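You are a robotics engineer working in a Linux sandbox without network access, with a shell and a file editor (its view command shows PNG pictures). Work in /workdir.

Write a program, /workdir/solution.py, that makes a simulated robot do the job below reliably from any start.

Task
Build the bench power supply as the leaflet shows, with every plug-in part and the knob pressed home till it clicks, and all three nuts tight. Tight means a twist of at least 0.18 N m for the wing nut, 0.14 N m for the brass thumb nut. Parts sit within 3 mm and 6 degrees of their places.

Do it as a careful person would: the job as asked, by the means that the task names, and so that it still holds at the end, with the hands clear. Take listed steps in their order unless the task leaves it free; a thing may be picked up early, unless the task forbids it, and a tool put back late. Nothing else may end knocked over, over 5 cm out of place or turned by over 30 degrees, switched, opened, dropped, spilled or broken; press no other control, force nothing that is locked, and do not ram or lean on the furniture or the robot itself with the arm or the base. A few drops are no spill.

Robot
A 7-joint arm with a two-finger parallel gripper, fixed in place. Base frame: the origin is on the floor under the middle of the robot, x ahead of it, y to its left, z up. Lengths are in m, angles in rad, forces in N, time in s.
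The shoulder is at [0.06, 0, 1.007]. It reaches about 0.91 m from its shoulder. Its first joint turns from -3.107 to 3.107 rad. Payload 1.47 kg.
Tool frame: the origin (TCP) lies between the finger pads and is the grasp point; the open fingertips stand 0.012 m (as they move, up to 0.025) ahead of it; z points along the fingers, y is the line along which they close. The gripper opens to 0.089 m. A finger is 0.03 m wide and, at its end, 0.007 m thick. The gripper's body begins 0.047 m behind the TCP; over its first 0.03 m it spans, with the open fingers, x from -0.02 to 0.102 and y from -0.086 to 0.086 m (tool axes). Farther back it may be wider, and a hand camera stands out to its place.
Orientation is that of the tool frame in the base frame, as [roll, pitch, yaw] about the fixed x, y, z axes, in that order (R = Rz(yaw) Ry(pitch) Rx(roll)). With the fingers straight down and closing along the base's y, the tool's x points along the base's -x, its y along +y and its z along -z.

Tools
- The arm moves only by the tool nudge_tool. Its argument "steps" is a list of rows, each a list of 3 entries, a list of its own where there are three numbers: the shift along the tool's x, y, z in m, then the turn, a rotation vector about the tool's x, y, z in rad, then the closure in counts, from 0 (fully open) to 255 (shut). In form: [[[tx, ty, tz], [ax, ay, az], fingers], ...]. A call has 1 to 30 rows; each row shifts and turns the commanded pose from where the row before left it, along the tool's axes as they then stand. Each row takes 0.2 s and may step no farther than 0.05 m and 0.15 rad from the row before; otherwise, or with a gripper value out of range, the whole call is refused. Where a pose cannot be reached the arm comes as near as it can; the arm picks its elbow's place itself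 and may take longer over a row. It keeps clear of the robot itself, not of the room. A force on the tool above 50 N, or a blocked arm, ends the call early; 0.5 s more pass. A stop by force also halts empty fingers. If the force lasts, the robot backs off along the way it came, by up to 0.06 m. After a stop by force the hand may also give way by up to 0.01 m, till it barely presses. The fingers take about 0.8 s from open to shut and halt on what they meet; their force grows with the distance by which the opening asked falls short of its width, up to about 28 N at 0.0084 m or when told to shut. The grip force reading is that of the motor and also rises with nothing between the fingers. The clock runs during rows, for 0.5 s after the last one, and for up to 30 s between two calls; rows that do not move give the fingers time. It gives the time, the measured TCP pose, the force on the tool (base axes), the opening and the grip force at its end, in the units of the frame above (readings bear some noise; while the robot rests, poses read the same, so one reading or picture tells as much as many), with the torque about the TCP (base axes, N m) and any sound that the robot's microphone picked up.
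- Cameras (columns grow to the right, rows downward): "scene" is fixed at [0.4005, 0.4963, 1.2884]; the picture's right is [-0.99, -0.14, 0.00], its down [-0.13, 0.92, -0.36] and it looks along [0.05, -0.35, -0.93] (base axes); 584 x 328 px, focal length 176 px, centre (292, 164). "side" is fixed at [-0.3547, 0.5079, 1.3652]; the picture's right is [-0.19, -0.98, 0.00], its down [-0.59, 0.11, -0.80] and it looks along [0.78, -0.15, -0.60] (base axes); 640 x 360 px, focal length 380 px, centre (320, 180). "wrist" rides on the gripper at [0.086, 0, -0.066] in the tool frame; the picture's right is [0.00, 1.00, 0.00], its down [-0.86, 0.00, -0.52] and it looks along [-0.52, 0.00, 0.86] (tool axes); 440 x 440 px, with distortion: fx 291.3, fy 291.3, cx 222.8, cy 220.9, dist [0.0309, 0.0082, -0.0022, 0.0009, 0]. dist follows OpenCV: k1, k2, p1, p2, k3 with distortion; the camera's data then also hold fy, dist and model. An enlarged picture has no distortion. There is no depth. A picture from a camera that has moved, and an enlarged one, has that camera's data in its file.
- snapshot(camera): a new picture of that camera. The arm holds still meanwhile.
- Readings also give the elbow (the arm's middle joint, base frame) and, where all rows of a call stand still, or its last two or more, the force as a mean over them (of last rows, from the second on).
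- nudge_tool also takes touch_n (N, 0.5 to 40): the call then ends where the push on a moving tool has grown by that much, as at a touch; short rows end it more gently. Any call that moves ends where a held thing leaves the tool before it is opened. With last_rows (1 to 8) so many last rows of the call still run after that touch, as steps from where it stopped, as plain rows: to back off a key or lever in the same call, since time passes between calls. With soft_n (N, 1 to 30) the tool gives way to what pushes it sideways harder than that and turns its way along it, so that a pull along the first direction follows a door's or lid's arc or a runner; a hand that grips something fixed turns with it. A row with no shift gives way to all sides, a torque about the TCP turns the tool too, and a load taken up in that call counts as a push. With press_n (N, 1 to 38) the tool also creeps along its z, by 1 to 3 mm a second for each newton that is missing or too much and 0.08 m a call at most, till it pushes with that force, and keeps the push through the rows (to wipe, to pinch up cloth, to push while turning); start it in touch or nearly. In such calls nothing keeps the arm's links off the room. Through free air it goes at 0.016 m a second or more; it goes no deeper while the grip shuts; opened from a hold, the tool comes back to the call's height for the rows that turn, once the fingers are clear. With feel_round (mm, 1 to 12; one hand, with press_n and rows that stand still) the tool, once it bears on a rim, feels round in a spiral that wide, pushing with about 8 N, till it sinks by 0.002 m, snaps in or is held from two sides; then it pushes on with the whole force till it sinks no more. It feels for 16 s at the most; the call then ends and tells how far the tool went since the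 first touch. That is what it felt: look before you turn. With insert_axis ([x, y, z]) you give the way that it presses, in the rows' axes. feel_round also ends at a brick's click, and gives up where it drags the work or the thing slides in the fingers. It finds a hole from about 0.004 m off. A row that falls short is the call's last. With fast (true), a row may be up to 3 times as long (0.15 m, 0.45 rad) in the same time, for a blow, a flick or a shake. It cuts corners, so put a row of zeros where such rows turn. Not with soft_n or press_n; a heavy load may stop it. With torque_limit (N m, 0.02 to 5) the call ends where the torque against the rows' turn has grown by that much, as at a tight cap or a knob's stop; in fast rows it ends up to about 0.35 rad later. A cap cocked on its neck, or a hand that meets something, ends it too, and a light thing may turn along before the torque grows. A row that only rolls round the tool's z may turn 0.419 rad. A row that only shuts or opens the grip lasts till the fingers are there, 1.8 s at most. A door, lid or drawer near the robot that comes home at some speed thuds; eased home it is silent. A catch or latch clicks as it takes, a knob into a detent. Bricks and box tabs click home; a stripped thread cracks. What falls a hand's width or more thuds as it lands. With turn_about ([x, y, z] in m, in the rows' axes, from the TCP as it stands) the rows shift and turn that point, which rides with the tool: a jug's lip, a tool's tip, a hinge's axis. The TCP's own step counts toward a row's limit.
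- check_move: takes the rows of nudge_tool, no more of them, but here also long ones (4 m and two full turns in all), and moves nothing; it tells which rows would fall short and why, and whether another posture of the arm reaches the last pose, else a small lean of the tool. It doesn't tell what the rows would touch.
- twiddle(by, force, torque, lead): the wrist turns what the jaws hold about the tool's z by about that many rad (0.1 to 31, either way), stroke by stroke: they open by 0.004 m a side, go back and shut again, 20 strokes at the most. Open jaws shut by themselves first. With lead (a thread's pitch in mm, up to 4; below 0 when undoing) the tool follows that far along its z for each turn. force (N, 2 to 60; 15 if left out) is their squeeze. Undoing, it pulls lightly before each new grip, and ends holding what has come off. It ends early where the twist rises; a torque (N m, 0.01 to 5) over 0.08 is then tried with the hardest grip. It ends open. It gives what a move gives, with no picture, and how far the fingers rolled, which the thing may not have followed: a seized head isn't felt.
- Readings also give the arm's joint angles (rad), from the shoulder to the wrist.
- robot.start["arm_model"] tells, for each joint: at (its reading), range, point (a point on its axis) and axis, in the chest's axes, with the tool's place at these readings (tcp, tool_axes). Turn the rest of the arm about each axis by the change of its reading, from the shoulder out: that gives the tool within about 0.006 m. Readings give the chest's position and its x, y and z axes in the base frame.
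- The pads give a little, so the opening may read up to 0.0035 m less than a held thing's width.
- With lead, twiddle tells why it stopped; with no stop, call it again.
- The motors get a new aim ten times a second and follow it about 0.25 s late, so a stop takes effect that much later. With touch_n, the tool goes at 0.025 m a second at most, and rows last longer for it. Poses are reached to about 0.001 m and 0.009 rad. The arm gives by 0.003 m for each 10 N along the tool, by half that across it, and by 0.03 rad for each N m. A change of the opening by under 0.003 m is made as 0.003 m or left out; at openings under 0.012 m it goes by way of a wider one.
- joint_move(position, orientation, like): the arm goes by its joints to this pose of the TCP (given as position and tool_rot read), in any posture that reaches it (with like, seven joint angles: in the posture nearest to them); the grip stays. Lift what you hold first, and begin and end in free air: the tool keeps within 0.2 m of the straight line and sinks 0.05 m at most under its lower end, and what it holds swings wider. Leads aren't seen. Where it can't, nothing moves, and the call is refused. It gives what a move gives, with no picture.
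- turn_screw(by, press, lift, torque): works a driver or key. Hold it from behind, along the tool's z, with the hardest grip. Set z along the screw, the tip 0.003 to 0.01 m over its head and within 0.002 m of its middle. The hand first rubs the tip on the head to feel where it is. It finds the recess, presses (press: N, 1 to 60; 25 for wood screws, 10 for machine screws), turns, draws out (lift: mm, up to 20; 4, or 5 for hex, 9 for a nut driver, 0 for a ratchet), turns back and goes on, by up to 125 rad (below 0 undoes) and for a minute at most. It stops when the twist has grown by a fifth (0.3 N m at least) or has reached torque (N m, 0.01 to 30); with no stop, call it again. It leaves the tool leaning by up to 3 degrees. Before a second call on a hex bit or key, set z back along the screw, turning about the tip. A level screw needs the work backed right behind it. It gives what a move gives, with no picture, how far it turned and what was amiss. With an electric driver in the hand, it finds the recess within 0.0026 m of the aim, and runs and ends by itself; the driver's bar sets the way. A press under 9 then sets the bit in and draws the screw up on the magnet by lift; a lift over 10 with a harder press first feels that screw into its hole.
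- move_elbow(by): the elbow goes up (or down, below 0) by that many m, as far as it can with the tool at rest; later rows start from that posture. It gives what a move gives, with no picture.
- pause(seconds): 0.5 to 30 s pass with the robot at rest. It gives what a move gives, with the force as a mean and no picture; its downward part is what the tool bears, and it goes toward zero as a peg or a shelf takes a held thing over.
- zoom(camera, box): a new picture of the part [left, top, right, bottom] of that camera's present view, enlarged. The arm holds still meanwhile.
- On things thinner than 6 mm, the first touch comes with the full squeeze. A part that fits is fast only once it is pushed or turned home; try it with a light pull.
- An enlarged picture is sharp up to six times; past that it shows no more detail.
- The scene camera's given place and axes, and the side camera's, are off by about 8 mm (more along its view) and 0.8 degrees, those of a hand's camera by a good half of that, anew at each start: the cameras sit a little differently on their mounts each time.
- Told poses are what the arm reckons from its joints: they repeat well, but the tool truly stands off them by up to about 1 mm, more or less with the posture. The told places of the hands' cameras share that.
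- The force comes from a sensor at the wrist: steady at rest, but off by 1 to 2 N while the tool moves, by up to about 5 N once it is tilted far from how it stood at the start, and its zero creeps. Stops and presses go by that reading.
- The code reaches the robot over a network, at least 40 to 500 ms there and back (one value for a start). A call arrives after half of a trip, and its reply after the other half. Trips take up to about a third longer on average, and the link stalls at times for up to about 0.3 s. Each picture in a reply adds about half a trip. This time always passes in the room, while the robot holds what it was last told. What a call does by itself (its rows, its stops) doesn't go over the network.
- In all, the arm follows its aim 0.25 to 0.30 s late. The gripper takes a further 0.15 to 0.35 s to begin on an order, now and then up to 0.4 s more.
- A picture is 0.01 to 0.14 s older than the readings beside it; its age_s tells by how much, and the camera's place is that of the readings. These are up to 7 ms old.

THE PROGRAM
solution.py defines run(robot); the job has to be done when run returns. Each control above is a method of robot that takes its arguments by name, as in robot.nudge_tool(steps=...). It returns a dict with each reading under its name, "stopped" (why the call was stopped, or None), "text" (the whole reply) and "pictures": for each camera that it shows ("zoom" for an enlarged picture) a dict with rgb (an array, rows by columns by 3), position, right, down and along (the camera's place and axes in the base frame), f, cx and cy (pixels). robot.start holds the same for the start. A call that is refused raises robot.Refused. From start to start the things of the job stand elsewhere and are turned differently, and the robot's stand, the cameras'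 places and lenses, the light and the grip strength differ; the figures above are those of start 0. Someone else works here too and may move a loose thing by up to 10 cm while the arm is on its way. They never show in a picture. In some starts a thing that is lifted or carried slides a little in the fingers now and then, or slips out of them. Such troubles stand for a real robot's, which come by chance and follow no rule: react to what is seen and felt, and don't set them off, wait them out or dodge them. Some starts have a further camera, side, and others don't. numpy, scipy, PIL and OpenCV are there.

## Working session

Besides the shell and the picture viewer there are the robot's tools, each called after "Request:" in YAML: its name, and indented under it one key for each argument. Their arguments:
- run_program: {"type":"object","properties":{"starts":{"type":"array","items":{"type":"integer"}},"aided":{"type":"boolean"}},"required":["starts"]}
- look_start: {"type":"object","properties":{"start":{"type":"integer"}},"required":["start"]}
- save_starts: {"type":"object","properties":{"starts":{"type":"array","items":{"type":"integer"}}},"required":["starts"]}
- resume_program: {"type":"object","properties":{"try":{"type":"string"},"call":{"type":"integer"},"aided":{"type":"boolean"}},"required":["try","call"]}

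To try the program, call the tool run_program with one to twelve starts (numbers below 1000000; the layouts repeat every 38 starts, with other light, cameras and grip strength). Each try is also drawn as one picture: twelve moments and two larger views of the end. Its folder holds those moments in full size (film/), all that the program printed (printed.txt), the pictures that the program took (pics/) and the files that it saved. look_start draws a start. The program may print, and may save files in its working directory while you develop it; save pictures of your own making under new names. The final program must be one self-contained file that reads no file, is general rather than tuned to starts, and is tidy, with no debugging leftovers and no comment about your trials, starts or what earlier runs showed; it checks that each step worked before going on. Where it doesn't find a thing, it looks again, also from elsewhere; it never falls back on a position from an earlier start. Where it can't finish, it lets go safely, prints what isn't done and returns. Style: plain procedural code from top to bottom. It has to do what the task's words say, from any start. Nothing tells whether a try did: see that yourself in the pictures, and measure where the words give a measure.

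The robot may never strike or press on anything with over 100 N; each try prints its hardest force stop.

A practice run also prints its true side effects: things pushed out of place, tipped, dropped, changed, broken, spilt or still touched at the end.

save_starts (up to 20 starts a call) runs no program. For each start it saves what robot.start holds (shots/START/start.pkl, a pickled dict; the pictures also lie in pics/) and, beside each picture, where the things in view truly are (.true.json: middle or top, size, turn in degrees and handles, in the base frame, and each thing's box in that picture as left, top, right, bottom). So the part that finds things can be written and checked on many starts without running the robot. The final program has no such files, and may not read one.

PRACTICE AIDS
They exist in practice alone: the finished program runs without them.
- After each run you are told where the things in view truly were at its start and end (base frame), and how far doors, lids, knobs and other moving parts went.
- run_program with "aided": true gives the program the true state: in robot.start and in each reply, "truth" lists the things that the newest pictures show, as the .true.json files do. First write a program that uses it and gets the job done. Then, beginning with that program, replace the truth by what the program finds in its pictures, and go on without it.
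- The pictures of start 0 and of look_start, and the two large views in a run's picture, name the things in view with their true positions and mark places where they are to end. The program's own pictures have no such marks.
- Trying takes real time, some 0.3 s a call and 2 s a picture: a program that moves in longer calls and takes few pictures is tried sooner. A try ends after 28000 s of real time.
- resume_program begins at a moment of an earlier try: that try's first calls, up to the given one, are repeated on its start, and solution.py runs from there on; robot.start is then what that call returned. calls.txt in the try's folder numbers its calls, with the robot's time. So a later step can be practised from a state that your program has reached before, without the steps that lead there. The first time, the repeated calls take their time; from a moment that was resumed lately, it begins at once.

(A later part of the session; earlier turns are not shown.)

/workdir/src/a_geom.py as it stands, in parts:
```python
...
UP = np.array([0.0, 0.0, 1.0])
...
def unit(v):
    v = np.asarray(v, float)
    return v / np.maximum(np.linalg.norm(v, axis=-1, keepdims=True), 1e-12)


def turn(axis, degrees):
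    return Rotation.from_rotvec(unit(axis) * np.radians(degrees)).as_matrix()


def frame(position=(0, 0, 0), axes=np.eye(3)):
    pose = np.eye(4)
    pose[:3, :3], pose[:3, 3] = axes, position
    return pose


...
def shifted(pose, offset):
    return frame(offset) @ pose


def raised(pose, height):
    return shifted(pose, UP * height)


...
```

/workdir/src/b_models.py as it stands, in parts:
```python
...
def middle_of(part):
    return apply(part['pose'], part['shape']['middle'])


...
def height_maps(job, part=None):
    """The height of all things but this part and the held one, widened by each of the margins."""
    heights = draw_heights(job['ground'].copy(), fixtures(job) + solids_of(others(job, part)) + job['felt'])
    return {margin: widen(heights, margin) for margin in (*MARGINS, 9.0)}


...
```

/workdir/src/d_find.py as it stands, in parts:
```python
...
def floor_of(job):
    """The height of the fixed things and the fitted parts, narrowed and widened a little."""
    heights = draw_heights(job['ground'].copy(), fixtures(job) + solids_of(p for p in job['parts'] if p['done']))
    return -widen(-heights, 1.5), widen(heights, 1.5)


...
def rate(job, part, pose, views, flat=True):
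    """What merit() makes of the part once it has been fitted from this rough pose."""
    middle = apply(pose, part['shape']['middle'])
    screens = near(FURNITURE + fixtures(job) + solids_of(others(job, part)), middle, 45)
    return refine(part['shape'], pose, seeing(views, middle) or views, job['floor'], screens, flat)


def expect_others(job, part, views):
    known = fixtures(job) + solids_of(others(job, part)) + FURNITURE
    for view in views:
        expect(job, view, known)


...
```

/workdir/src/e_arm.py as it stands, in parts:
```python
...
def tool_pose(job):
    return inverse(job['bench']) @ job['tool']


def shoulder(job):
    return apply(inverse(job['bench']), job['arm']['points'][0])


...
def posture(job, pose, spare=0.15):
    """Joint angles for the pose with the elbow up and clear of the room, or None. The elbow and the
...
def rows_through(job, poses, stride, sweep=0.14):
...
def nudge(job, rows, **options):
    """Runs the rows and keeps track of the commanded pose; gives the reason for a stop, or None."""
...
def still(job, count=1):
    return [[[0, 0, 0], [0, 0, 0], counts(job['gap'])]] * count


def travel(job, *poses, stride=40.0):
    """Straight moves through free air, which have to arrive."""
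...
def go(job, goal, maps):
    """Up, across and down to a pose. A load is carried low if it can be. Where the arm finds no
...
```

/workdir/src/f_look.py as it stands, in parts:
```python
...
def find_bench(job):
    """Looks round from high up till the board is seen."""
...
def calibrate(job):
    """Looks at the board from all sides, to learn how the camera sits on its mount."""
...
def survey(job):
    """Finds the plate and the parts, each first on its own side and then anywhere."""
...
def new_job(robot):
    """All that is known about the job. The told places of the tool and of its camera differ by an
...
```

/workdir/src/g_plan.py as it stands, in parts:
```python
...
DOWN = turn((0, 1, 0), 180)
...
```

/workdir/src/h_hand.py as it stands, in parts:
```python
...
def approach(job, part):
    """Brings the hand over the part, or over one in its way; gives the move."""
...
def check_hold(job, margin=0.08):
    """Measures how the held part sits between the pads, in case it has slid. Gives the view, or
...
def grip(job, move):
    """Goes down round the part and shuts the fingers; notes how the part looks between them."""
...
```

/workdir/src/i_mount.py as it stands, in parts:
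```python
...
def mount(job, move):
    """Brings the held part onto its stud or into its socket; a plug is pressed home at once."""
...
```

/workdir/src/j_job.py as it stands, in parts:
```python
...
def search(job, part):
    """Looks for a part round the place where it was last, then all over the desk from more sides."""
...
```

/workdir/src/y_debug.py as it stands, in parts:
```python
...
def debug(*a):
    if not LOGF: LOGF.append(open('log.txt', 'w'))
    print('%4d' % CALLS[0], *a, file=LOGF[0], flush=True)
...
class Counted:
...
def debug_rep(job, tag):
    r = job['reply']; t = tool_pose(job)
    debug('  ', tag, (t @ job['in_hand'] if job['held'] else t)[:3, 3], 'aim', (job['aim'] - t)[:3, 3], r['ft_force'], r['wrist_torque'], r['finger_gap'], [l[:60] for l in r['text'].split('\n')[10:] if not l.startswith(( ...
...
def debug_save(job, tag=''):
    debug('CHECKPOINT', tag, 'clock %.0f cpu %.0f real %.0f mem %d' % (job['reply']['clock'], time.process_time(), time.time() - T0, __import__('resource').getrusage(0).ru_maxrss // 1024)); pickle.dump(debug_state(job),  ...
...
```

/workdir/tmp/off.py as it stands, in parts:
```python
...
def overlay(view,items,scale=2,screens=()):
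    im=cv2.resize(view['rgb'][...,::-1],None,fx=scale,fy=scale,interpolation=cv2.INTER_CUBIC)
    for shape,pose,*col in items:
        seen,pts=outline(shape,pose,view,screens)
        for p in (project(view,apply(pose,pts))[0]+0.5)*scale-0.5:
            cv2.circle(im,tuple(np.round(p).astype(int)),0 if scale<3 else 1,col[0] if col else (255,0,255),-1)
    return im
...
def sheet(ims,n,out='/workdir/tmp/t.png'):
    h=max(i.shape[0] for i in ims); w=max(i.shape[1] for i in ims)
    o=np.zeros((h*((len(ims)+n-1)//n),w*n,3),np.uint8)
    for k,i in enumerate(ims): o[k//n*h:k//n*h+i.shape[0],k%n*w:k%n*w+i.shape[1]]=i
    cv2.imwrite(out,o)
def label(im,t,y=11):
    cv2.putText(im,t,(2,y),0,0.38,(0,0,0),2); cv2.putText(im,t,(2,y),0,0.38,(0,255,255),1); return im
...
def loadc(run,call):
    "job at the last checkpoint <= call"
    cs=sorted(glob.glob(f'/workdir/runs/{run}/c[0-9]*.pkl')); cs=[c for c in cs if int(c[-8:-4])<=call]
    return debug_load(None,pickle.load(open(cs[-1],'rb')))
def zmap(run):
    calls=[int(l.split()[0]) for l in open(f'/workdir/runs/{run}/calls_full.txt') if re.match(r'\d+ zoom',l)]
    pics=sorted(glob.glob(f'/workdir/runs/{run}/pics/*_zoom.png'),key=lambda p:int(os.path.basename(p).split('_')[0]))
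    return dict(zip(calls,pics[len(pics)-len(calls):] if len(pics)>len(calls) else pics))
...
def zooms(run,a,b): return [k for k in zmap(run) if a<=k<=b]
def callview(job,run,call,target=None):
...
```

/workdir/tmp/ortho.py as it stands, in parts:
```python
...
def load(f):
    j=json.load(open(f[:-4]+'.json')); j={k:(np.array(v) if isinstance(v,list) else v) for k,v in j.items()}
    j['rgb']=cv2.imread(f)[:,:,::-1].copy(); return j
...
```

```bash
cd /workdir/tmp; cat off.py; cat ed.py; cat ../build.sh
```

```text
# offline helpers
import sys,pickle,glob,json,time,os,numpy as np,cv2
sys.path.insert(0,'/workdir')
import solution as S
from solution import *
np.set_printoptions(suppress=True,precision=2,linewidth=170)
class R: pass
def fatten(v):
    return dict(v)
def mkjob(s):
    r=R(); r.start=pickle.load(open(f'/workdir/shots/{s%38 if s%38<20 else 0}/start.pkl','rb')); return new_job(r)
def overlay(view,items,scale=2,screens=()):
    im=cv2.resize(view['rgb'][...,::-1],None,fx=scale,fy=scale,interpolation=cv2.INTER_CUBIC)
    for shape,pose,*col in items:
        seen,pts=outline(shape,pose,view,screens)
        for p in (project(view,apply(pose,pts))[0]+0.5)*scale-0.5:
            cv2.circle(im,tuple(np.round(p).astype(int)),0 if scale<3 else 1,col[0] if col else (255,0,255),-1)
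    return im
def crop(view,shape,pose,size=150,r=None):
    c,d=project(view,apply(pose,shape['middle'])); h=(r or shape['radius']*1.35)*view['f']/d; k=size/2/h
    M=np.array([[k,0,size/2-k*c[0]],[0,k,size/2-k*c[1]]])
    im=cv2.warpAffine(np.ascontiguousarray(view['rgb'][...,::-1]),M,(size,size),flags=cv2.INTER_CUBIC)
    seen,pts=outline(shape,pose,view)
    for p in project(view,apply(pose,pts))[0]*k+M[:,2]:
        cv2.circle(im,tuple(np.round(p).astype(int)),0,(255,0,255) if shape.get('colour') not in('purple','red') else (0,255,0),-1)
    return im
def sheet(ims,n,out='/workdir/tmp/t.png'):
    h=max(i.shape[0] for i in ims); w=max(i.shape[1] for i in ims)
    o=np.zeros((h*((len(ims)+n-1)//n),w*n,3),np.uint8)
    for k,i in enumerate(ims): o[k//n*h:k//n*h+i.shape[0],k%n*w:k%n*w+i.shape[1]]=i
    cv2.imwrite(out,o)
def label(im,t,y=11):
    cv2.putText(im,t,(2,y),0,0.38,(0,0,0),2); cv2.putText(im,t,(2,y),0,0.38,(0,255,255),1); return im
def picview(job,path,gap=89,dist=300.):
    d=json.load(open(path[:-4]+'.json')); d['rgb']=cv2.imread(path)[...,::-1].copy()
    axes=Rotation.from_matrix(np.array([d['right'],d['down'],d['along']]).T).as_matrix()
    tool=frame(np.array(d['position'])*1000,axes)@inverse(frame((85.7,0.9,-67.3),LENS[:3,:3]))
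    job['reply']=dict(position=tool[:3,3]/1000,tool_rot=Rotation.from_matrix(tool[:3,:3]).as_euler('xyz'),finger_gap=gap/1000)
    return make_view(job,d,dist)
def loadv(f):
    d=pickle.load(open(f,'rb')); job=debug_load(None,d['state']); return d,job,job['parts'][d['index']],[fatten(v) for v in d['views']]
def old(v):
    R=np.array(v['R']); R=R if R[2,2]<0 and abs(np.linalg.det(R)-1)<.01 else R
    return fatten(dict(rgb=v['rgb'],f=v['f'],centre=np.array([v['cx'],v['cy']])-0.5,camera=frame(v['c'],R),screens=[],range=200.))
import re
def loadc(run,call):
    "job at the last checkpoint <= call"
    cs=sorted(glob.glob(f'/workdir/runs/{run}/c[0-9]*.pkl')); cs=[c for c in cs if int(c[-8:-4])<=call]
    return debug_load(None,pickle.load(open(cs[-1],'rb')))
def zmap(run):
    calls=[int(l.split()[0]) for l in open(f'/workdir/runs/{run}/calls_full.txt') if re.match(r'\d+ zoom',l)]
    pics=sorted(glob.glob(f'/workdir/runs/{run}/pics/*_zoom.png'),key=lambda p:int(os.path.basename(p).split('_')[0]))
    return dict(zip(calls,pics[len(pics)-len(calls):] if len(pics)>len(calls) else pics))
def calltext(run):
    L=open(f'/workdir/runs/{run}/calls_full.txt').read().split('\n'); return {int(a.split()[0]):(a,b) for a,b in zip(L[::2],L[1::2])}
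def zooms(run,a,b): return [k for k in zmap(run) if a<=k<=b]
def callview(job,run,call,target=None):
    L=calltext(run); k=call
    while k not in L or 'finger_gap' not in L[k][1]: k-=1
    g=lambda n: json.loads(re.search(n+r': (\[.*?\]|\S+)',L[k][1])[1])
    job['reply']=dict(position=g('position'),tool_rot=g('tool_rot'),finger_gap=g('finger_gap')); job['reply']['joint angles']=g('joint angles')
    job['tool']=shifted(told_pose(job['reply']),job['offset'])
    p=zmap(run)[call][:-4]; d=json.load(open(p+'.json')); d['rgb']=cv2.imread(p+'.png')[...,::-1].copy()
    job['tool']=shifted(job['tool'],np.array(d['position'])*1000-apply(job['tool'],LENS[:3,3]))
    v=make_view(job,d,450.)
    if target is not None: v['range']=float(np.linalg.norm(v['camera'][:3,3]-target))
    return v
def sub(f,a,b,n=1):
    s=open('/workdir/src/'+f).read(); assert s.count(a)>=1,(f,a)
    assert n!=1 or s.count(a)==1,(f,a,s.count(a)); open('/workdir/src/'+f,'w').write(s.replace(a,b))
def between(f,a,b,new):
    s=open('/workdir/src/'+f).read(); i=s.index(a); j=s.index(b,i+1) if b else len(s)
    open('/workdir/src/'+f,'w').write(s[:i]+new+s[j:])
#!/bin/bash
# build.sh MAIN [CHECKPOINT.pkl] : concatenates the sources, with src/MAIN.py as the last piece
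cd /workdir; cat src/[a-x]_*.py src/y_debug.py > solution.py
if [ -n "$2" ]; then python -c "
import zlib,base64,sys,re
print('STATE =',repr(base64.b64encode(zlib.compress(open('$2','rb').read())).decode())); print('CALLS[0] =',int('$2'[-8:-4]))" >> solution.py; fi
cat src/$1.py >> solution.py
```

```bash
cd /workdir/tmp; sed -n 145,152p ../runs/026_start6/log.txt | cut -c1-220; grep -A1 -E "^(241|243|244|245|268|269|293|294) " ../runs/026_start6/calls_full.txt | sed -E 's/joint angles.*//' | cut -c1-600; python - <<'E'
from off import *
run='026_start6'
z=zmap(run); ks=[k for k in z if 230<=k<=258]; print(ks)
ims=[label(cv2.imread(z[k]),str(k)) for k in ks[:3]]
sheet(ims,3)
E
```

```text
 238   creep 25.149999999999977 [0.24 0.01 0.33] [ 0.14  0.25 -0.05] [0.3, -0.1, -1.1] None
 239   creep 3 [-0.19 -0.   -0.12] [ 0.14  0.25 -0.05] [0.2, 0.4, -0.7] None
 240   creep 0 [-0.13 -0.   -0.22] [ 0.14  0.25 -0.05] [0.4, 0.1, -0.9] None
 241   grip 28 27.900000000000002 27.2 [-1.7, 0.0, -0.1] short -0.22 False
 242   ref purple relay c0.00 e0.85  [186.02 217.47  22.35] up [0.01 0.   1.  ] [-0.28 -0.16 -0.26] [-0.01  0.   -0.  ]
 243   creep 0 [  0.07  -0.3  -13.82] [ 0.14  0.25 -0.05] [-0.3, 2.5, 0.0] stopped in row 3: the for
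 244 SETBACK purple relay the purple relay does not come away
 244 CHECKPOINT setback clock 417 cpu 75 real 654 mem 328
241 nudge_tool {'steps': 2} 
    clock: 413.4 | position: [0.5062, -0.2056, 0.7962] | tool_rot: [-3.138, -0.009, -1.867] | ft_force: [-1.7, 0.0, -0.1] | mean force: [-0.03, 0.35, -0.58] | wrist_torque: [-0.39, 0.15, -0.04] | finger_gap: 0.0279 | grip_force: 27.2 | 
--
243 nudge_tool {'steps': 5, 'touch_n': 10.0} 
    clock: 415.3 | position: [0.5061, -0.2056, 0.7965] | tool_rot: [-3.136, -0.009, -1.867] | ft_force: [-0.3, 2.5, 0.0] | wrist_torque: [0.37, 0.03, 0.05] | finger_gap: 0.0279 | grip_force: 28.1 | 
244 nudge_tool {'steps': 2} 
    clock: 416.9 | position: [0.5061, -0.2054, 0.7965] | tool_rot: [-3.136, -0.011, -1.867] | ft_force: [0.2, 0.3, -1.3] | mean force: [0.19, 0.26, -1.33] | wrist_torque: [-0.04, 0.03, 0.0] | finger_gap: 0.0348 | grip_force: 0.0 | 
245 nudge_tool {'steps': 1, 'touch_n': 12.0} 
    clock: 418.1 | position: [0.5064, -0.2055, 0.7975] | tool_rot: [-3.136, -0.011, -1.867] | ft_force: [0.3, 0.1, -1.0] | wrist_torque: [-0.01, 0.06, -0.01] | finger_gap: 0.0348 | grip_force: 0.1 | 
--
268 nudge_tool {'steps': 5, 'touch_n': 10.0} 
    clock: 458.9 | position: [0.5059, -0.2068, 0.7965] | tool_rot: [-3.141, 0.007, 1.279] | ft_force: [-0.1, 0.8, -1.0] | wrist_torque: [-0.15, 0.09, -0.02] | finger_gap: 0.0279 | grip_force: 27.9 | 
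269 nudge_tool {'steps': 2} 
    clock: 460.5 | position: [0.5059, -0.2068, 0.7965] | tool_rot: [-3.136, 0.0, 1.28] | ft_force: [0.1, 0.3, -1.3] | mean force: [0.25, 0.52, -1.36] | wrist_torque: [-0.04, 0.03, 0.01] | finger_gap: 0.0348 | grip_force: 0.0 | 
--
293 nudge_tool {'steps': 6, 'touch_n': 10.0} 
    clock: 508.4 | position: [0.5058, -0.2054, 0.8104] | tool_rot: [3.114, -0.026, -0.293] | ft_force: [0.5, 0.0, -1.4] | wrist_torque: [-0.02, 0.1, -0.01] | finger_gap: 0.0212 | grip_force: 27.7 | 
294 nudge_tool {'steps': 2} 
    clock: 510.1 | position: [0.5057, -0.2054, 0.8104] | tool_rot: [3.114, -0.028, -0.293] | ft_force: [0.7, 0.2, -1.3] | mean force: [0.58, 0.24, -1.21] | wrist_torque: [-0.04, 0.11, 0.0] | finger_gap: 0.0279 | grip_force: 0.0 | 
[234, 236, 242, 249, 250, 251, 252, 254, 255, 256, 257]
```

View /workdir/tmp/t.png

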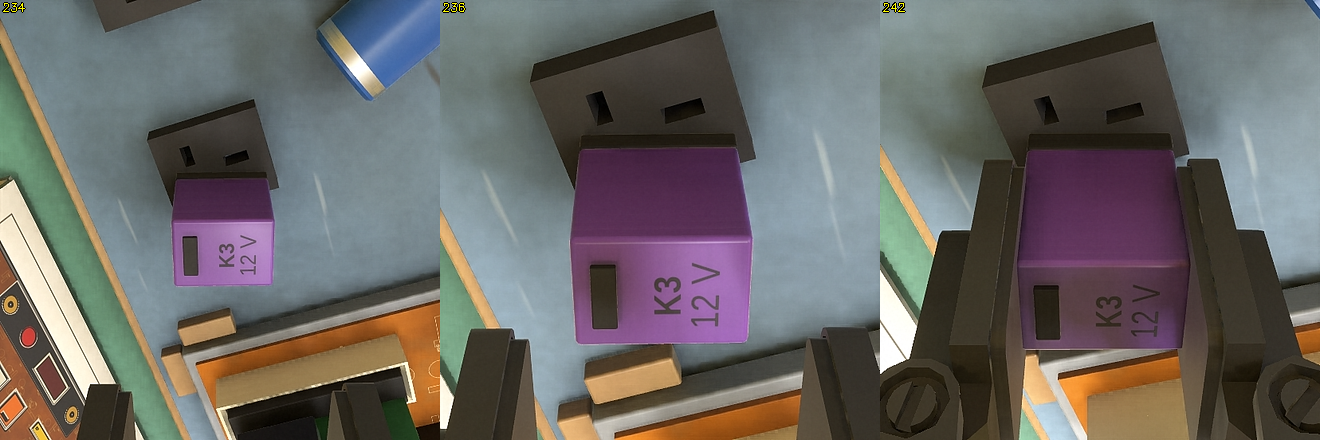

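```bash
cd /workdir/tmp; grep -A1 -E "^(243|268|293|317) " ../runs/026_start6/calls_full.txt | sed -E 's/.*(stopped.*)/\1/' | cut -c1-500; ls ../runs/026_start6 | grep -v -E "^(s|c|v)[0-9]"; python -c "
import json,glob
for f in glob.glob('/workdir/shots/6/pics/*.true.json')[:1]:
    d=json.load(open(f)); print(type(d)); 
    for t in (d if isinstance(d,list) else d.get('things',d)): print(t)
" | cut -c1-200 | grep -i relay
```

```text
243 nudge_tool {'steps': 5, 'touch_n': 10.0} 
stopped in row 3: the force on the tool changed by as much as was asked; the commanded pose now lies on the row's line, as far along as the tool got
--
268 nudge_tool {'steps': 5, 'touch_n': 10.0} 
stopped in row 3: the force on the tool changed by as much as was asked; the commanded pose now lies on the row's line, as far along as the tool got
--
293 nudge_tool {'steps': 6, 'touch_n': 10.0} 
stopped in row 4: the force on the tool changed by as much as was asked; the commanded pose now lies on the row's line, as far along as the tool got
--
317 nudge_tool {'steps': 5, 'touch_n': 10.0} 
stopped in row 4: the force on the tool changed by as much as was asked; the commanded pose now lies on the row's line, as far along as the tool got
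calls.txt
calls_full.txt
film
film.png
log.txt
pics
printed.txt
solution.py
{'name': 'orange plug-in relay', 'centre': [0.281, -0.324, 0.761], 'size': [0.021, 0.028, 0.041], 'yaw': 156.0, 'tilt': 90, 'foot_top_z': [0.751, 0.772]}
{'name': 'white plug-in relay', 'centre': [0.54, -0.254, 0.761], 'size': [0.021, 0.028, 0.041], 'yaw': 163.0, 'tilt': 90, 'foot_top_z': [0.751, 0.772], 'box': [8, 193, 56, 234]}
{'name': 'purple plug-in relay', 'centre': [0.506, -0.207, 0.774], 'size': [0.021, 0.028, 0.041], 'yaw': -107.0, 'tilt': 0, 'foot_top_z': [0.753, 0.794], 'box': [39, 172, 76, 213]}
```

```bash
cd /workdir/tmp; for s in 6 12 13; do echo == $s; grep -E "panel" ../runs/026_start$s/log.txt | grep -v review | sed -E 's/\[ +/[/g; s/ +\]/]/g; s/ +/ /g' | cut -c1-170 | head -24; done
```

```text
== 6
 46 survey meter panel c0.55 e0.78 [0.06 0.56 17.79] up [-0. 0. 1.]
 533 SETBACK meter panel there is no room to take hold of it
 547 search meter panel c0.56 e0.70 [-0.59 0.7 17.46] up [-0. 0. 1.]
 547 search meter panel c0.56 e0.70 [-0.59 0.7 17.46] up [-0. 0. 1.]
 547 SETBACK meter panel there is no room to take hold of it
 557 search meter panel NONE
 557 search meter panel NONE
 587 search meter panel c0.59 e0.79 [-0.1 0.64 18.02] up [0. -0. 1.]
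 587 search meter panel c0.59 e0.79 [-0.1 0.64 18.02] up [0. -0. 1.]
 587 SETBACK meter panel there is no room to take hold of it
 605 search meter panel NONE
 605 search meter panel NONE
 635 search meter panel NONE
 635 search meter panel NONE
 665 search meter panel c0.54 e0.75 [-0.26 0.78 17.9] up [-0. 0. 1.]
 665 search meter panel c0.54 e0.75 [-0.27 0.77 17.9] up [-0. 0. 1.]
 665 SETBACK meter panel there is no room to take hold of it
== 12
 46 survey meter panel c0.45 e0.87 [-0.84 -0.35 17.47] up [-0. -0. 1.]
 432 SETBACK meter panel there is no room to take hold of it
 444 search meter panel c0.48 e0.81 [-0.11 0.2 18.12] up [-0. 0. 1.]
 444 search meter panel c0.48 e0.81 [-0.12 0.2 18.1] up [-0. 0. 1.]
 444 SETBACK meter panel there is no room to take hold of it
 454 search meter panel NONE
 454 search meter panel NONE
 484 search meter panel c0.47 e0.72 [0.05 0.26 18.37] up [-0. 0. 1.]
 484 search meter panel c0.47 e0.72 [0.06 0.26 18.39] up [-0. 0. 1.]
 484 SETBACK meter panel there is no room to take hold of it
 494 search meter panel NONE
 494 search meter panel NONE
 524 search meter panel NONE
 524 search meter panel NONE
 554 search meter panel c0.44 e0.83 [-0.4 -0.05 17.64] up [-0. 0. 1.]
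 554 search meter panel c0.44 e0.83 [-0.4 -0.05 17.63] up [-0. 0. 1.]
 554 SETBACK meter panel there is no room to take hold of it
 564 search meter panel NONE
 564 search meter panel NONE
 594 search meter panel c0.46 e0.87 [-0.44 -0.25 17.52] up [-0. 0. 1.]
 594 search meter panel c0.46 e0.87 [-0.44 -0.25 17.52] up [-0. 0. 1.]
== 13
 46 survey meter panel c0.56 e0.72 [-0.51 0.02 18.92] up [-0. -0. 1.]
 501 move meter panel mount 0.07 27l 28l w 40 drop 0.0 [47. 47.] tcp in part [-9.34 0. 20.57] to [0.04 99.93 47.01]
 507 close meter panel c0.60 e0.72 LEAN [-43.7 -0.24 18.66] up [-0. 0.01 1.] [-43.19 -0.26 0.] [0.19 -0.48 -179.89]
 507 move meter panel mount 0.20 14l 13l w 40 drop 0.0 [47. 47.] tcp in part [3.06 -0. 27.68] to [0.04 99.93 47.01]
 513 close meter panel c0.68 e0.93 [0.33 -0.36 18.53] up [-0. -0. 1.] [44.04 -0.12 -0.23] [-0.19 0.48 179.8]
 513 move meter panel mount 0.07 27l 28l w 40 drop 0.0 [47. 47.] tcp in part [-9.34 0. 20.57] to [0.04 99.93 47.01]
 519 close meter panel c0.61 e0.83 LEAN [-43.64 -0.04 18.48] up [-0. 0. 1.] [-43.97 0.32 -0.17] [0.37 -0.15 -179.95]
 524 close meter panel c0.68 e0.81 [0.06 -0.68 18.7] up [-0. 0. 1.] [43.7 -0.64 0.01] [-0.36 0.15 179.99]
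 524 SETBACK meter panel the views of the meter panel do not agree
 524 move meter panel mount 0.07 27l 28l w 40 drop 0.0 [47. 47.] tcp in part [-9.34 -0. 20.57] to [0.04 99.93 47.01]
 530 close meter panel c0.62 e0.81 [-43.45 -0.1 18.41] up [-0. 0. 1.] [-43.51 0.58 -0.25] [0.01 0. 179.97]
 530 move meter panel mount 0.20 14l 13l w 40 drop 0.0 [47. 47.] tcp in part [3.06 0. 27.68] to [0.04 99.93 47.01]
 535 close meter panel c0.71 e0.92 [-0.04 -0.29 18.56] up [-0. 0. 1.] [43.41 -0.19 -0.09] [0. 0. 179.98]
 535 move meter panel mount 0.07 27l 28l w 40 drop 0.0 [47. 47.] tcp in part [-9.34 0. 20.57] to [0.04 99.93 47.01]
 541 close meter panel c0.64 e0.81 [-43.76 -0.16 18.53] up [-0. -0. 1.] [-43.72 0.13 -0.12] [-0. -0. 179.99]
 546 close meter panel c0.68 e0.93 [0.39 -0.26 18.57] up [-0. 0. 1.] [44.15 -0.1 -0.08] [0. 0. -179.98]
 546 SETBACK meter panel the views of the meter panel do not agree
 546 move meter panel mount 0.07 27l 28l w 40 drop 0.0 [47. 47.] tcp in part [-9.34 0. 20.57] to [0.04 99.93 47.01]
 552 close meter panel c0.61 e0.81 [-43.51 -0.19 18.52] up [-0. 0. 1.] [-43.9 0.07 -0.14] [-0. 0. 180.]
 552 move meter panel mount 0.20 14l 13l w 40 drop 0.0 [47. 47.] tcp in part [3.06 0. 27.68] to [0.04 99.93 47.01]
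 557 close meter panel c0.64 e0.93 [0.27 -0.38 18.54] up [0. -0. 1.] [43.78 -0.19 -0.12] [-0.01 0. 179.99]
 557 move meter panel mount 0.07 28l 28l w 40 drop 0.0 [47. 47.] tcp in part [-9.34 0. 20.57] to [0.04 99.93 47.01]
 563 close meter panel c0.62 e0.80 [-43.82 -0.14 18.59] up [-0. 0. 1.] [-44.09 0.24 -0.06] [0. -0. -179.93]
 568 close meter panel c0.67 e0.93 [0.28 -0.5 18.47] up [-0. 0. 1.] [44.09 -0.36 -0.18] [0.01 -0. 179.91]
```

```bash
cd /workdir/tmp; cat > q1.py <<'E'
from off import *
for run,call in (('026_start6',None),('026_start12',None),('026_start13',None)):
    l=[x for x in open(f'/workdir/runs/{run}/log.txt') if 'CHECKPOINT spacer' in x][-1]; call=int(l.split()[0])
    job=loadc(run,call); part=job['parts'][16]
    print(run,call,'shoulder',shoulder(job),'panel',part['pose'][:3,3],part['pose'][:2,0], 'dist',np.linalg.norm((part['pose'][:3,3]-shoulder(job))[:2]))
    for yaw in (0,180):
      for x in (-20,0,20):
        for lean in (0,):
            t=part['pose']@frame((x,0,18),turn(UP,yaw)@DOWN)
            print(yaw,x,[None if (a:=posture(job,raised(t,h),0.0)) is None else np.round(a[[1,3,5,6]],2).tolist() for h in (0,50,95)])
    print(job['arm']['range'].T)
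E
python q1.py
```

```text
Traceback (most recent call last):
  File "/workdir/tmp/q1.py", line 5, in <module>
    print(run,call,'shoulder',shoulder(job),'panel',part['pose'][:3,3],part['pose'][:2,0], 'dist',np.linalg.norm((part['pose'][:3,3]-shoulder(job))[:2]))
                                                    ~~~~~~~~~~~~^^^^^^
TypeError: 'NoneType' object is not subscriptable
```

```bash
cd /workdir/tmp; cat > q1.py <<'E'
from off import *
for run in ('026_start6','026_start12','026_start13'):
    job=loadc(run,47); part=job['parts'][16]
    print(run,'shoulder',shoulder(job),'panel',part['pose'][:3,3],part['pose'][:2,0], 'dist',np.linalg.norm((part['pose'][:3,3]-shoulder(job))[:2]))
    for yaw in (0,180):
      for x in (0,):
            t=part['pose']@frame((x,0,18),turn(UP,yaw)@DOWN)
            print(yaw,x,[None if (a:=posture(job,raised(t,h),-0.1)) is None else np.round(a[[1,3,5,6]],2).tolist() for h in (0,50,95)])
print(job['arm']['range'].T)
for s in range(20):
    import json
    d=[t for f in glob.glob(f'/workdir/shots/{s}/pics/*.true.json') for t in (lambda d: d if isinstance(d,list) else d.get('things',d))(json.load(open(f))) if 'panel' in t['name']]
    if d: print(s,d[0]['centre'],d[0]['yaw'], round(np.hypot(d[0]['centre'][0]-0.06,d[0]['centre'][1]),3))
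E
python q1.py; grep -h "REFUSED" ../runs/02[56]*/log.txt | cut -c1-200
```

```text
026_start6 shoulder [ -19.26 -229.75  256.29] panel [ 0.05  0.57 10.02] [1. 0.] dist 231.12583913690392
0 0 [None, None, [-0.79, 2.96, 0.97, -1.66]]
180 0 [None, None, [-0.79, 2.96, 0.97, 1.48]]
026_start12 shoulder [ -21.31 -281.03  255.69] panel [-0.84 -0.35 10.02] [ 1. -0.] dist 281.42303408947805
0 0 [[-0.21, 2.92, 0.43, -1.65], [-0.41, 2.88, 0.67, -1.64], [-0.54, 2.82, 0.86, -1.64]]
180 0 [[-0.21, 2.91, 0.43, 1.5], [-0.41, 2.88, 0.67, 1.5], [-0.54, 2.82, 0.86, 1.5]]
026_start13 shoulder [  79.88 -278.35  255.53] panel [-0.51  0.02 10.01] [ 1. -0.] dist 289.7436142524147
0 0 [[-0.18, 2.89, 0.43, -1.29], [-0.37, 2.85, 0.66, -1.29], [-0.5, 2.79, 0.85, -1.29]]
180 0 [[-0.18, 2.89, 0.43, 1.85], [-0.37, 2.85, 0.66, 1.85], [-0.5, 2.79, 0.85, 1.85]]
[[-3.05 -2.02 -3.05 -0.05 -3.05 -1.66 -3.05]
 [ 3.05  2.06  3.05  3.16  3.05  3.11  3.05]]
0 [0.325, 0.226, 0.77] -45.0 0.348
1 [0.254, 0.296, 0.77] -45.0 0.354
2 [0.289, 0.332, 0.77] -45.0 0.403
3 [0.36, 0.261, 0.77] -45.0 0.398
4 [0.339, -0.07, 0.77] -90.0 0.288
5 [0.325, 0.296, 0.77] -45.0 0.397
6 [0.289, -0.02, 0.77] -90.0 0.23
7 [0.339, -0.07, 0.77] -90.0 0.288
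8 [0.431, 0.261, 0.77] -45.0 0.454
9 [0.36, 0.332, 0.77] -45.0 0.447
10 [0.254, 0.367, 0.77] -45.0 0.415
11 [0.254, 0.296, 0.77] -45.0 0.354
12 [0.339, -0.02, 0.77] -90.0 0.28
13 [0.339, 0.08, 0.77] -90.0 0.29
14 [0.254, 0.296, 0.77] -45.0 0.354
15 [0.395, 0.296, 0.77] -45.0 0.447
16 [0.339, 0.03, 0.77] -90.0 0.281
17 [0.289, 0.332, 0.77] -45.0 0.403
18 [0.339, 0.08, 0.77] -90.0 0.29
19 [0.36, 0.261, 0.77] -45.0 0.398
 614 REFUSED [ 0.61  1.12 -0.01  0.6  -0.37  1.95  2.49] [0.284, 0.492, 0.164, 1.752, -0.089, 0.902, -0.726]
 616 REFUSED [ 0.61  1.12 -0.01  0.6  -0.37  1.95  2.49] [0.536, 0.768, -0.065, 1.058, -0.133, 1.571, 0.81]
 618 REFUSED [ 0.61  1.12 -0.01  0.6  -0.37  1.95  2.49] [0.583, 0.951, -0.061, 0.761, -0.236, 1.819, 1.628]
 520 REFUSED [-0.93 -1.08 -0.01  2.76  0.63  1.23 -1.02] [0.866, -0.054, 0.063, 1.862, -0.436, 1.377, 0.976]
 522 REFUSED [-0.93 -1.08 -0.01  2.76  0.63  1.23 -1.02] [-0.019, -0.567, 0.023, 2.295, 0.094, 1.316, -0.019]
 524 REFUSED [-0.93 -1.08 -0.01  2.76  0.63  1.23 -1.02] [-0.449, -0.829, -0.012, 2.508, 0.349, 1.283, -0.504]
 545 REFUSED [-0.93 -1.08 -0.01  2.76  0.63  1.23 -1.02] [0.859, -0.056, 0.066, 1.868, -0.431, 1.374, 0.976]
 547 REFUSED [-0.93 -1.08 -0.01  2.76  0.63  1.23 -1.02] [-0.028, -0.571, 0.024, 2.299, 0.098, 1.316, -0.019]
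 549 REFUSED [-0.93 -1.08 -0.01  2.76  0.63  1.23 -1.02] [-0.45, -0.827, -0.012, 2.506, 0.347, 1.288, -0.501]
 278 REFUSED [1.24 1.17 0.01 0.52 0.38 1.98 0.67] [1.398, 0.525, 0.017, 1.733, -0.009, 0.883, -2.349]
  83 REFUSED [ 0.15  1.09 -0.    0.59 -0.04  1.99 -0.08] [0.496, 0.611, 0.087, 1.4, -0.061, 1.147, -0.19]
 660 REFUSED [-1.39 -1.01 -0.01  2.71  0.68  1.44 -1.46] [-0.62, -0.183, 0.182, 2.613, 0.04, 0.705, 0.04]
 661 REFUSED [-1.24 -0.84  0.03  2.69  0.56  1.29 -1.16] [-0.62, -0.183, 0.182, 2.613, 0.04, 0.705, 0.04]
 535 REFUSED [-1.01 -0.97 -0.01  2.59  0.5   1.54 -0.97] [-0.443, -0.311, 0.166, 2.625, 0.07, 0.82, -0.597]
 588 REFUSED [ 2.64 -1.64  0.05  2.64 -0.2   2.72 -2.77] [-0.848, 0.04, 0.061, 1.7, 0.082, 1.33, -0.803]
 589 REFUSED [ 1.95 -1.3   0.05  2.45 -0.14  2.45 -2.38] [-0.848, 0.04, 0.061, 1.7, 0.082, 1.33, -0.803]
 592 REFUSED [-1.   -1.21 -0.01  2.68  0.49  1.57 -0.93] [0.902, -0.799, 0.051, 2.175, -0.058, 2.025, -1.782]
 593 REFUSED [-0.62 -1.13 -0.    2.58  0.38  1.66 -1.1 ] [0.902, -0.799, 0.051, 2.175, -0.058, 2.025, -1.782]
 329 REFUSED [ 1.14  1.11  0.    0.59 -0.    1.43  1.56] [1.222, 0.63, -0.656, 1.56, 0.417, 1.091, 1.248]
```

```bash
cd /workdir; cat > src/z_exp.py <<'E'


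def run(robot):
    robot = Counted(robot)
    job = new_job(robot)
    find_bench(job); calibrate(job); survey(job); debug_save(job, 'survey')
    part = job['parts'][11]
    move = approach(job, part)
    grip(job, move)
    for k in range(10):
        nudge(job, rows_through(job, [raised(job['aim'], 1.5)], 4) + still(job, 3))
        debug_rep(job, 'pull %d' % k)
    check_hold(job)
    mount(job, move)
    panel = job['parts'][16]
    centre = shoulder(job)
    out = unit((middle_of(panel) - centre) * (1, 1, 0))
    for yaw in (0, 180):
        tool = panel['pose'] @ frame((0, 0, 18), turn(UP, yaw) @ DOWN)
        start = shifted(tool, out * 120 + UP * 110)
        go(job, start, height_maps(job))
        for h in (95, 50, 0):
            poses = [shifted(tool, out * d + UP * h) for d in range(120, -90, -10)]
            r = robot.check_move(steps=rows_through(job, poses, 1000, 3.0))
            debug(yaw, h, r['text'].replace('\n', ' | ')[:900])
        for d in (80, 50, 25, 0):
            try:
                travel(job, shifted(tool, out * d + UP * 70))
            except Setback as e:
                debug('SETBACK', e)
            debug(d, job['reply']['joint angles'], (tool_pose(job) - tool)[:3, 3], job['reply']['elbow'])
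        for h in (50, 35):
            try:
                travel(job, raised(tool, h))
            except Setback as e:
                debug('SETBACK', e)
            debug(h, job['reply']['joint angles'], (tool_pose(job) - tool)[:3, 3], job['reply']['elbow'])
        travel(job, raised(tool, 110), start)
E
./build.sh z_exp; grep -n "plan" src/i_mount.py
```

```text
88:    plan = {'orange relay': [(12, {}), (17, {})], 'white relay': [(23, dict(soft_n=3))], 'yellow fuse': [(12, {}), (17, {})], 'red fuse': [(23, dict(soft_n=3))]}.get(part['name'], [])
89:    for force, options in plan + [(23, {}), (23, dict(feel_round=2.0))]:
```

Request:
run_program:
  starts: [6]

```text
start 6: the program ran to its end; ended at 161 s after 105 calls; force stops 0; side effects: none; picture: runs/027_start6/film.png
truly, at the start (base frame, m): red rubber pad middle [0.499, 0.32, 0.762], turned -90.0 degrees; copper ring transformer middle [0.411, 0.353, 0.765], turned 22.0 degrees; steel clamp disc middle [0.319, 0.32, 0.764], turned -90.0 degrees; white spacer middle [0.226, -0.38, 0.746], turned 89.0 degrees; white spacer middle [0.395, -0.252, 0.768], turned -78.0 degrees; black meter panel middle [0.289, -0.02, 0.77], turned -90.0 degrees; orange plug-in relay middle [0.281, -0.324, 0.761], turned 156.0 degrees; white plug-in relay middle [0.54, -0.254, 0.761], turned 163.0 degrees; purple plug-in relay middle [0.506, -0.207, 0.774], turned -107.0 degrees; red blade fuse middle [0.506, 0.277, 0.758], turned -170.0 degrees; yellow blade fuse middle [0.393, 0.224, 0.756], turned 123.0 degrees; finned rectifier middle [0.308, 0.135, 0.765], turned 14.0 degrees; green regulator card middle [0.419, -0.365, 0.782], turned -90.0 degrees; green terminal block middle [0.402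, -0.288, 0.757], turned 19.0 degrees; blue can capacitor middle [0.442, -0.247, 0.764], turned -65.0 degrees; blue can capacitor middle [0.292, -0.411, 0.764], turned 107.0 degrees
truly, at the end (base frame, m): red rubber pad middle [0.499, 0.32, 0.762], turned -90.0 degrees; copper ring transformer middle [0.411, 0.353, 0.765], turned 22.0 degrees; steel clamp disc middle [0.319, 0.32, 0.764], turned -90.0 degrees; white spacer middle [0.226, -0.38, 0.746], turned 89.0 degrees; white spacer middle [0.395, -0.252, 0.768], turned -78.0 degrees; black meter panel middle [0.289, -0.02, 0.77], turned -90.0 degrees; orange plug-in relay middle [0.281, -0.324, 0.761], turned 156.0 degrees; white plug-in relay middle [0.54, -0.254, 0.761], turned 163.0 degrees; purple plug-in relay middle [0.447, -0.084, 0.786], turned -90.0 degrees; red blade fuse middle [0.506, 0.277, 0.758], turned -170.0 degrees; yellow blade fuse middle [0.393, 0.224, 0.756], turned 123.0 degrees; finned rectifier middle [0.308, 0.135, 0.765], turned 15.0 degrees; green regulator card middle [0.419, -0.365, 0.782], turned -90.0 degrees; green terminal block middle [0.402, -0.288, 0.757], turned 20.0 degrees; blue can capacitor middle [0.442, -0.247, 0.764], turned -65.0 degrees; blue can capacitor middle [0.292, -0.411, 0.764], turned 107.0 degrees
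```

```bash
cd /workdir/tmp; awk '$1>46' ../runs/027_start6/log.txt | grep -v creep | sed -E 's/\[ +/[/g; s/ +\]/]/g; s/ +/ /g' | cut -c1-700
```

```text
 50 close purple relay c0.87 e0.87 [186.82 216.97 22.47] up [-0. 0. 1.] [-0.3 0.67 0.07] [0. 0. 0.17]
 50 move purple relay mount 0.01 0 0 w 28 drop 0.0 [35. 35.] tcp in part [0. -0. 38.46] to [63.55 158.38 19.98]
 55 grip 28 27.900000000000002 27.9 [0.2, 0.6, -0.3] short 0.01 False
 56 ref purple relay c0.00 e0.87 [187. 216.97 22.48] up [-0. 0. 1.] [-0.19 -0.02 -0.18] [-0.02 -0. 0.02]
 57 pull 0 [186.96 216.68 8.28] aim [-0. 0.29 1.19] [0.5, 0.2, -2.9] [-0.04, -0.01, 0.0] 0.0279 []
 58 pull 1 [187.06 216.78 8.58] aim [-0.1 0.19 2.39] [0.6, 0.1, -5.6] [-0.04, -0.01, 0.0] 0.0279 []
 59 pull 2 [187.06 216.58 9.28] aim [-0.1 0.39 3.19] [1.1, 0.0, -8.6] [-0.06, 0.01, 0.0] 0.0279 []
 60 pull 3 [186.96 216.68 9.88] aim [-0. 0.29 4.09] [0.9, 0.1, -10.5] [-0.05, 0.03, 0.0] 0.0279 []
 61 pull 4 [186.86 216.58 11.28] aim [0.1 0.39 4.19] [1.3, -0.1, -12.9] [-0.06, 0.03, 0.0] 0.0279 []
 62 pull 5 [186.95 216.54 12.58] aim [-0. 0.39 4.39] [0.6, 0.1, -12.9] [-0.05, 0.01, 0.0] 0.0279 []
 63 pull 6 [186.93 217.04 18.38] aim [0.09 -0.01 0.09] [0.2, 0.1, -1.0] [-0.02, 0.04, 0.0] 0.0279 []
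 64 pull 7 [187.03 216.84 19.88] aim [-0.01 0.19 0.09] [0.1, 0.0, -1.1] [0.0, 0.03, 0.01] 0.0279 []
 65 pull 8 [186.67 216.78 20.78] aim [0.29 0.19 0.69] [0.0, 0.0, -0.7] [0.0, 0.0, 0.0] 0.0279 []
 66 pull 9 [186.87 216.68 22.88] aim [0.09 0.29 0.09] [0.4, 0.1, -0.9] [-0.01, 0.06, -0.01] 0.0279 []
 67 held purple relay c0.00 e0.95 [186.81 216.72 36.99] up [-0. 0. 1.] [-0.12 -0.02 -0.11] [-0. 0. 0.01]
 71 held purple relay c0.00 e0.94 [63.48 158.25 60.37] up [-0.01 0. 1.] [0.03 -0.06 0.03] [0. 0. -0.]
 72 local [0.22 -0.55 0.19] [0. -0. -0.01] 1151 1288
 77 in 0 5.82 drop 0.0 [0.56 -0.1]
 78 press 23 {} [64.23 158.08 20.] aim [-0.8 -0.93 0.22] [-6.4, 0.2, 26.1] [-0.02, 0.4, 0.0] 0.0279 ['heard: snap']
 79 ease [64.15 158.08 20.] aim [-0.8 -0.93 0.22] [2.8, -0.6, 1.2] [-0.07, 0.03, -0.03] 0.0279 []
 85 0 95 every row is in reach
 86 0 50 every row is in reach
 87 0 0 would fall short: row 20, 21 (row 20: joint 4 at its end (1 is at the shoulder); short by 0.012 m and 0.0 rad; another posture of the arm reaches the last pose)
 88 80 [-0.066, -0.347, -0.019, 2.765, -0.012, 0.726, -1.649] [6.48 79.61 70.3] [0.01, 0.002, 1.3]
 89 50 [-0.066, -0.466, -0.021, 2.859, -0.017, 0.75, -1.648] [4.28 50.11 69.7] [-0.0249, 0.0038, 1.2921]
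 90 25 [-0.066, -0.586, -0.023, 2.936, -0.021, 0.794, -1.646] [2.18 24.91 69.7] [-0.0579, 0.0069, 1.28]
 91 0 [-0.066, -0.721, -0.024, 3.011, -0.024, 0.853, -1.644] [0.18 -0.09 69.8] [-0.094, 0.009, 1.2622]
 92 50 [-0.065, -0.651, -0.028, 3.04, -0.028, 0.754, -1.641] [0.18 -0.29 49.6] [-0.0748, 0.007, 1.2719]
 93 35 [-0.063, -0.593, -0.03, 3.06, -0.03, 0.677, -1.639] [-0.23 -0.79 35.5] [-0.0598, 0.006, 1.2789]
 96 180 95 every row is in reach
 97 180 50 every row is in reach
 98 180 0 would fall short: row 19, 20, 21 (row 19: joint 4 at its end (1 is at the shoulder); short by 0.006 m and 0.0 rad; another posture of the arm reaches the last pose)
 99 80 [-0.129, -0.346, 0.042, 2.765, 0.028, 0.723, 1.454] [7.18 80.11 69.8] [0.0111, 0.009, 1.3001]
 100 50 [-0.098, -0.469, 0.01, 2.861, 0.012, 0.749, 1.466] [4.48 50.01 69.3] [-0.0248, 0.0088, 1.292]
 101 25 [-0.099, -0.59, 0.01, 2.939, 0.014, 0.792, 1.464] [2.48 24.81 69.6] [-0.059, 0.0121, 1.2801]
 102 0 [-0.101, -0.723, 0.012, 3.011, 0.016, 0.852, 1.463] [0.38 0.31 70.1] [-0.0928, 0.0159, 1.2621]
 103 50 [-0.101, -0.653, 0.014, 3.042, 0.019, 0.754, 1.461] [0.08 -0.19 49.6] [-0.0762, 0.0151, 1.272]
 104 35 [-0.101, -0.588, 0.016, 3.06, 0.021, 0.67, 1.459] [0.17 0.11 34.6] [-0.058, 0.013, 1.2799]
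```

```bash
cd /workdir/tmp; cat > q2.py <<'E'
import glob,re,json,numpy as np
A=[];B=[]
for f in glob.glob('/workdir/runs/02[3-7]*/calls_full.txt'):
    L=open(f).read().split('\n')
    for a,b in zip(L[::2],L[1::2]):
        m=re.search(r'joint angles: (\[.*?\])',b)
        if m:
            j=json.loads(m[1]); p=json.loads(re.search(r'position: (\[.*?\])',b)[1])
            (A if 'joint_move' in a else B).append(j+p)
            if 'joint_move' in a:
                like=json.loads(re.search(r"'like': (\[.*?\])",a)[1]); A[-1]+=[np.abs(np.subtract(like,j)).max()]
A=np.array(A);B=np.array(B)
np.set_printoptions(precision=2,suppress=True,linewidth=150)
print(len(A)); print(np.percentile(A,[0,0.5,2,50,98,99.5,100],axis=0)); print(np.percentile(B,[0,0.1,50,99.9,100],axis=0))
print(A[np.argsort(A[:,1])[:25]])
print((A[:,-1]>0.5).sum()); print(A[A[:,-1]>0.5][:12])
E
python q2.py
```

```text
1386
[[-1.49 -1.26 -0.56  0.35 -2.01 -0.74 -2.73 -0.06 -0.51  0.86  0.  ]
 [-1.31 -1.26 -0.26  0.63 -1.44  0.02 -2.58  0.01 -0.51  0.87  0.  ]
 [-1.17 -1.11 -0.12  0.82 -0.82  0.27 -2.24  0.08 -0.43  0.88  0.  ]
 [ 0.42 -0.07  0.01  2.12  0.    1.07  0.    0.4   0.18  1.05  0.04]
 [ 1.67  0.92  0.17  2.82  0.77  1.73  2.44  0.68  0.61  1.17  0.25]
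 [ 1.84  1.08  0.38  2.94  1.04  1.93  2.62  0.75  0.66  1.17  0.42]
 [ 1.89  1.21  0.76  3.07  1.35  2.08  2.74  0.82  0.72  1.17  0.76]]
[[-2.29 -1.27 -2.15  0.56 -2.54 -1.24 -3.07 -0.06 -0.51  0.77]
 [-1.89 -1.16 -1.54  0.7  -2.17 -1.12 -3.07  0.05 -0.51  0.77]
 [ 0.5   0.36  0.04  2.08 -0.02  0.79  0.31  0.42  0.28  0.83]
 [ 2.2   1.52  1.73  2.9   1.87  1.97  3.08  0.81  0.69  1.09]
 [ 2.3   1.57  2.03  3.06  2.1   2.03  3.09  0.82  0.72  1.13]]
[[ 0.65 -1.26  0.    2.94  0.1   0.77 -0.19  0.29  0.19  1.05  0.01]
 [ 0.65 -1.26  0.    2.94  0.1   0.77 -0.19  0.29  0.19  1.05  0.01]
 [ 0.65 -1.26 -0.    2.94  0.1   0.77 -0.19  0.29  0.19  1.05  0.01]
 [ 0.65 -1.26 -0.01  2.94  0.09  0.78 -0.19  0.29  0.19  1.05  0.01]
 [ 0.65 -1.26 -0.    2.94  0.09  0.77 -0.18  0.29  0.19  1.05  0.01]
 [ 0.65 -1.26 -0.01  2.94  0.09  0.77 -0.18  0.29  0.19  1.05  0.01]
 [ 0.65 -1.26 -0.01  2.94  0.09  0.78 -0.19  0.29  0.19  1.05  0.01]
 [ 0.65 -1.26 -0.01  2.94  0.1   0.77 -0.2   0.29  0.19  1.05  0.01]
 [ 0.65 -1.26 -0.01  2.94  0.1   0.77 -0.2   0.29  0.19  1.05  0.01]
 [ 0.74 -1.22  0.05  2.66 -0.47  1.65  1.68  0.25  0.03  1.07  0.07]
 [ 0.41 -1.18 -0.01  2.8  -0.55  1.15  0.68  0.34  0.01  1.05  0.02]
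 [ 0.84 -1.16  0.03  2.85 -0.47  0.95  1.08  0.3   0.17  1.05  0.03]
 [ 0.84 -1.16  0.02  2.84 -0.46  0.95  1.08  0.3   0.17  1.05  0.03]
 [ 0.84 -1.16  0.02  2.85 -0.47  0.95  1.08  0.3   0.17  1.05  0.02]
 [ 0.84 -1.16  0.02  2.85 -0.47  0.95  1.09  0.3   0.17  1.05  0.03]
 [ 0.84 -1.16  0.02  2.85 -0.46  0.95  1.08  0.3   0.17  1.05  0.03]
 [ 0.84 -1.16  0.02  2.85 -0.47  0.95  1.08  0.3   0.17  1.05  0.03]
 [ 0.84 -1.16  0.02  2.85 -0.47  0.95  1.09  0.3   0.17  1.05  0.02]
 [ 0.84 -1.16  0.02  2.85 -0.47  0.95  1.08  0.3   0.17  1.05  0.02]
 [ 0.84 -1.16  0.02  2.85 -0.47  0.95  1.08  0.3   0.17  1.05  0.02]
 [ 0.84 -1.16  0.02  2.84 -0.47  0.95  1.08  0.3   0.17  1.05  0.02]
 [ 0.84 -1.16  0.02  2.84 -0.46  0.95  1.08  0.3   0.17  1.05  0.03]
 [ 0.84 -1.16  0.02  2.84 -0.47  0.95  1.08  0.3   0.17  1.05  0.03]
 [ 0.84 -1.16  0.02  2.84 -0.47  0.95  1.09  0.3   0.17  1.05  0.02]
 [ 0.84 -1.15  0.03  2.84 -0.47  0.95  1.09  0.3   0.17  1.05  0.03]]
5
[[ 0.74  0.02  0.54  2.24 -0.06  0.92 -0.67  0.2   0.42  0.89  0.54]
 [ 1.85  0.01 -0.56  2.15  0.01  0.99  0.78  0.18  0.44  0.93  0.56]
 [-0.08  0.01  0.76  1.74 -0.21  1.38  0.7   0.47  0.27  1.08  0.76]
 [-0.56 -0.03 -0.55  2.3   0.69  0.78  1.47  0.34 -0.39  0.92  0.54]
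 [ 0.34  0.02  0.56  2.23 -0.02  0.89  1.96  0.34  0.35  0.9   0.56]]
```

```bash
cd /workdir/tmp; cat > q3.py <<'E'
from off import *
run='026_start13'
job=loadc(run,501); part=job['parts'][16]
job['floor']=floor_of(job)
ks=zooms(run,502,507); print(ks)
m=middle_of(part)
views=[callview(job,run,k,m) for k in ks]
expect_others(job,part,views)
true=part['pose']; flip=true@frame((-22,0,0),turn(UP,180))@frame((22,0,0))
ims=[]
for p in (true,flip):
    r=rate(job,part,p,views); print({k:(round(float(v),2) if k!='pose' else v[:3,3]) for k,v in r.items()})
    for v in views: ims.append(overlay(v,[(part['shape'],r['pose'],(0,255,0))],1,v['screens']))
sheet(ims,4)
E
python q3.py
```

```text
[505, 507]
{'pose': array([ 0.29, -0.31, 10.  ]), 'area': 3819.74, 'colour': 0.66, 'edges': 0.79, 'flat': 1.0, 'total': 107.47}
{'pose': array([-43.7 ,  -0.23,  10.02]), 'area': 5734.72, 'colour': 0.6, 'edges': 0.71, 'flat': 1.0, 'total': 115.45}
```

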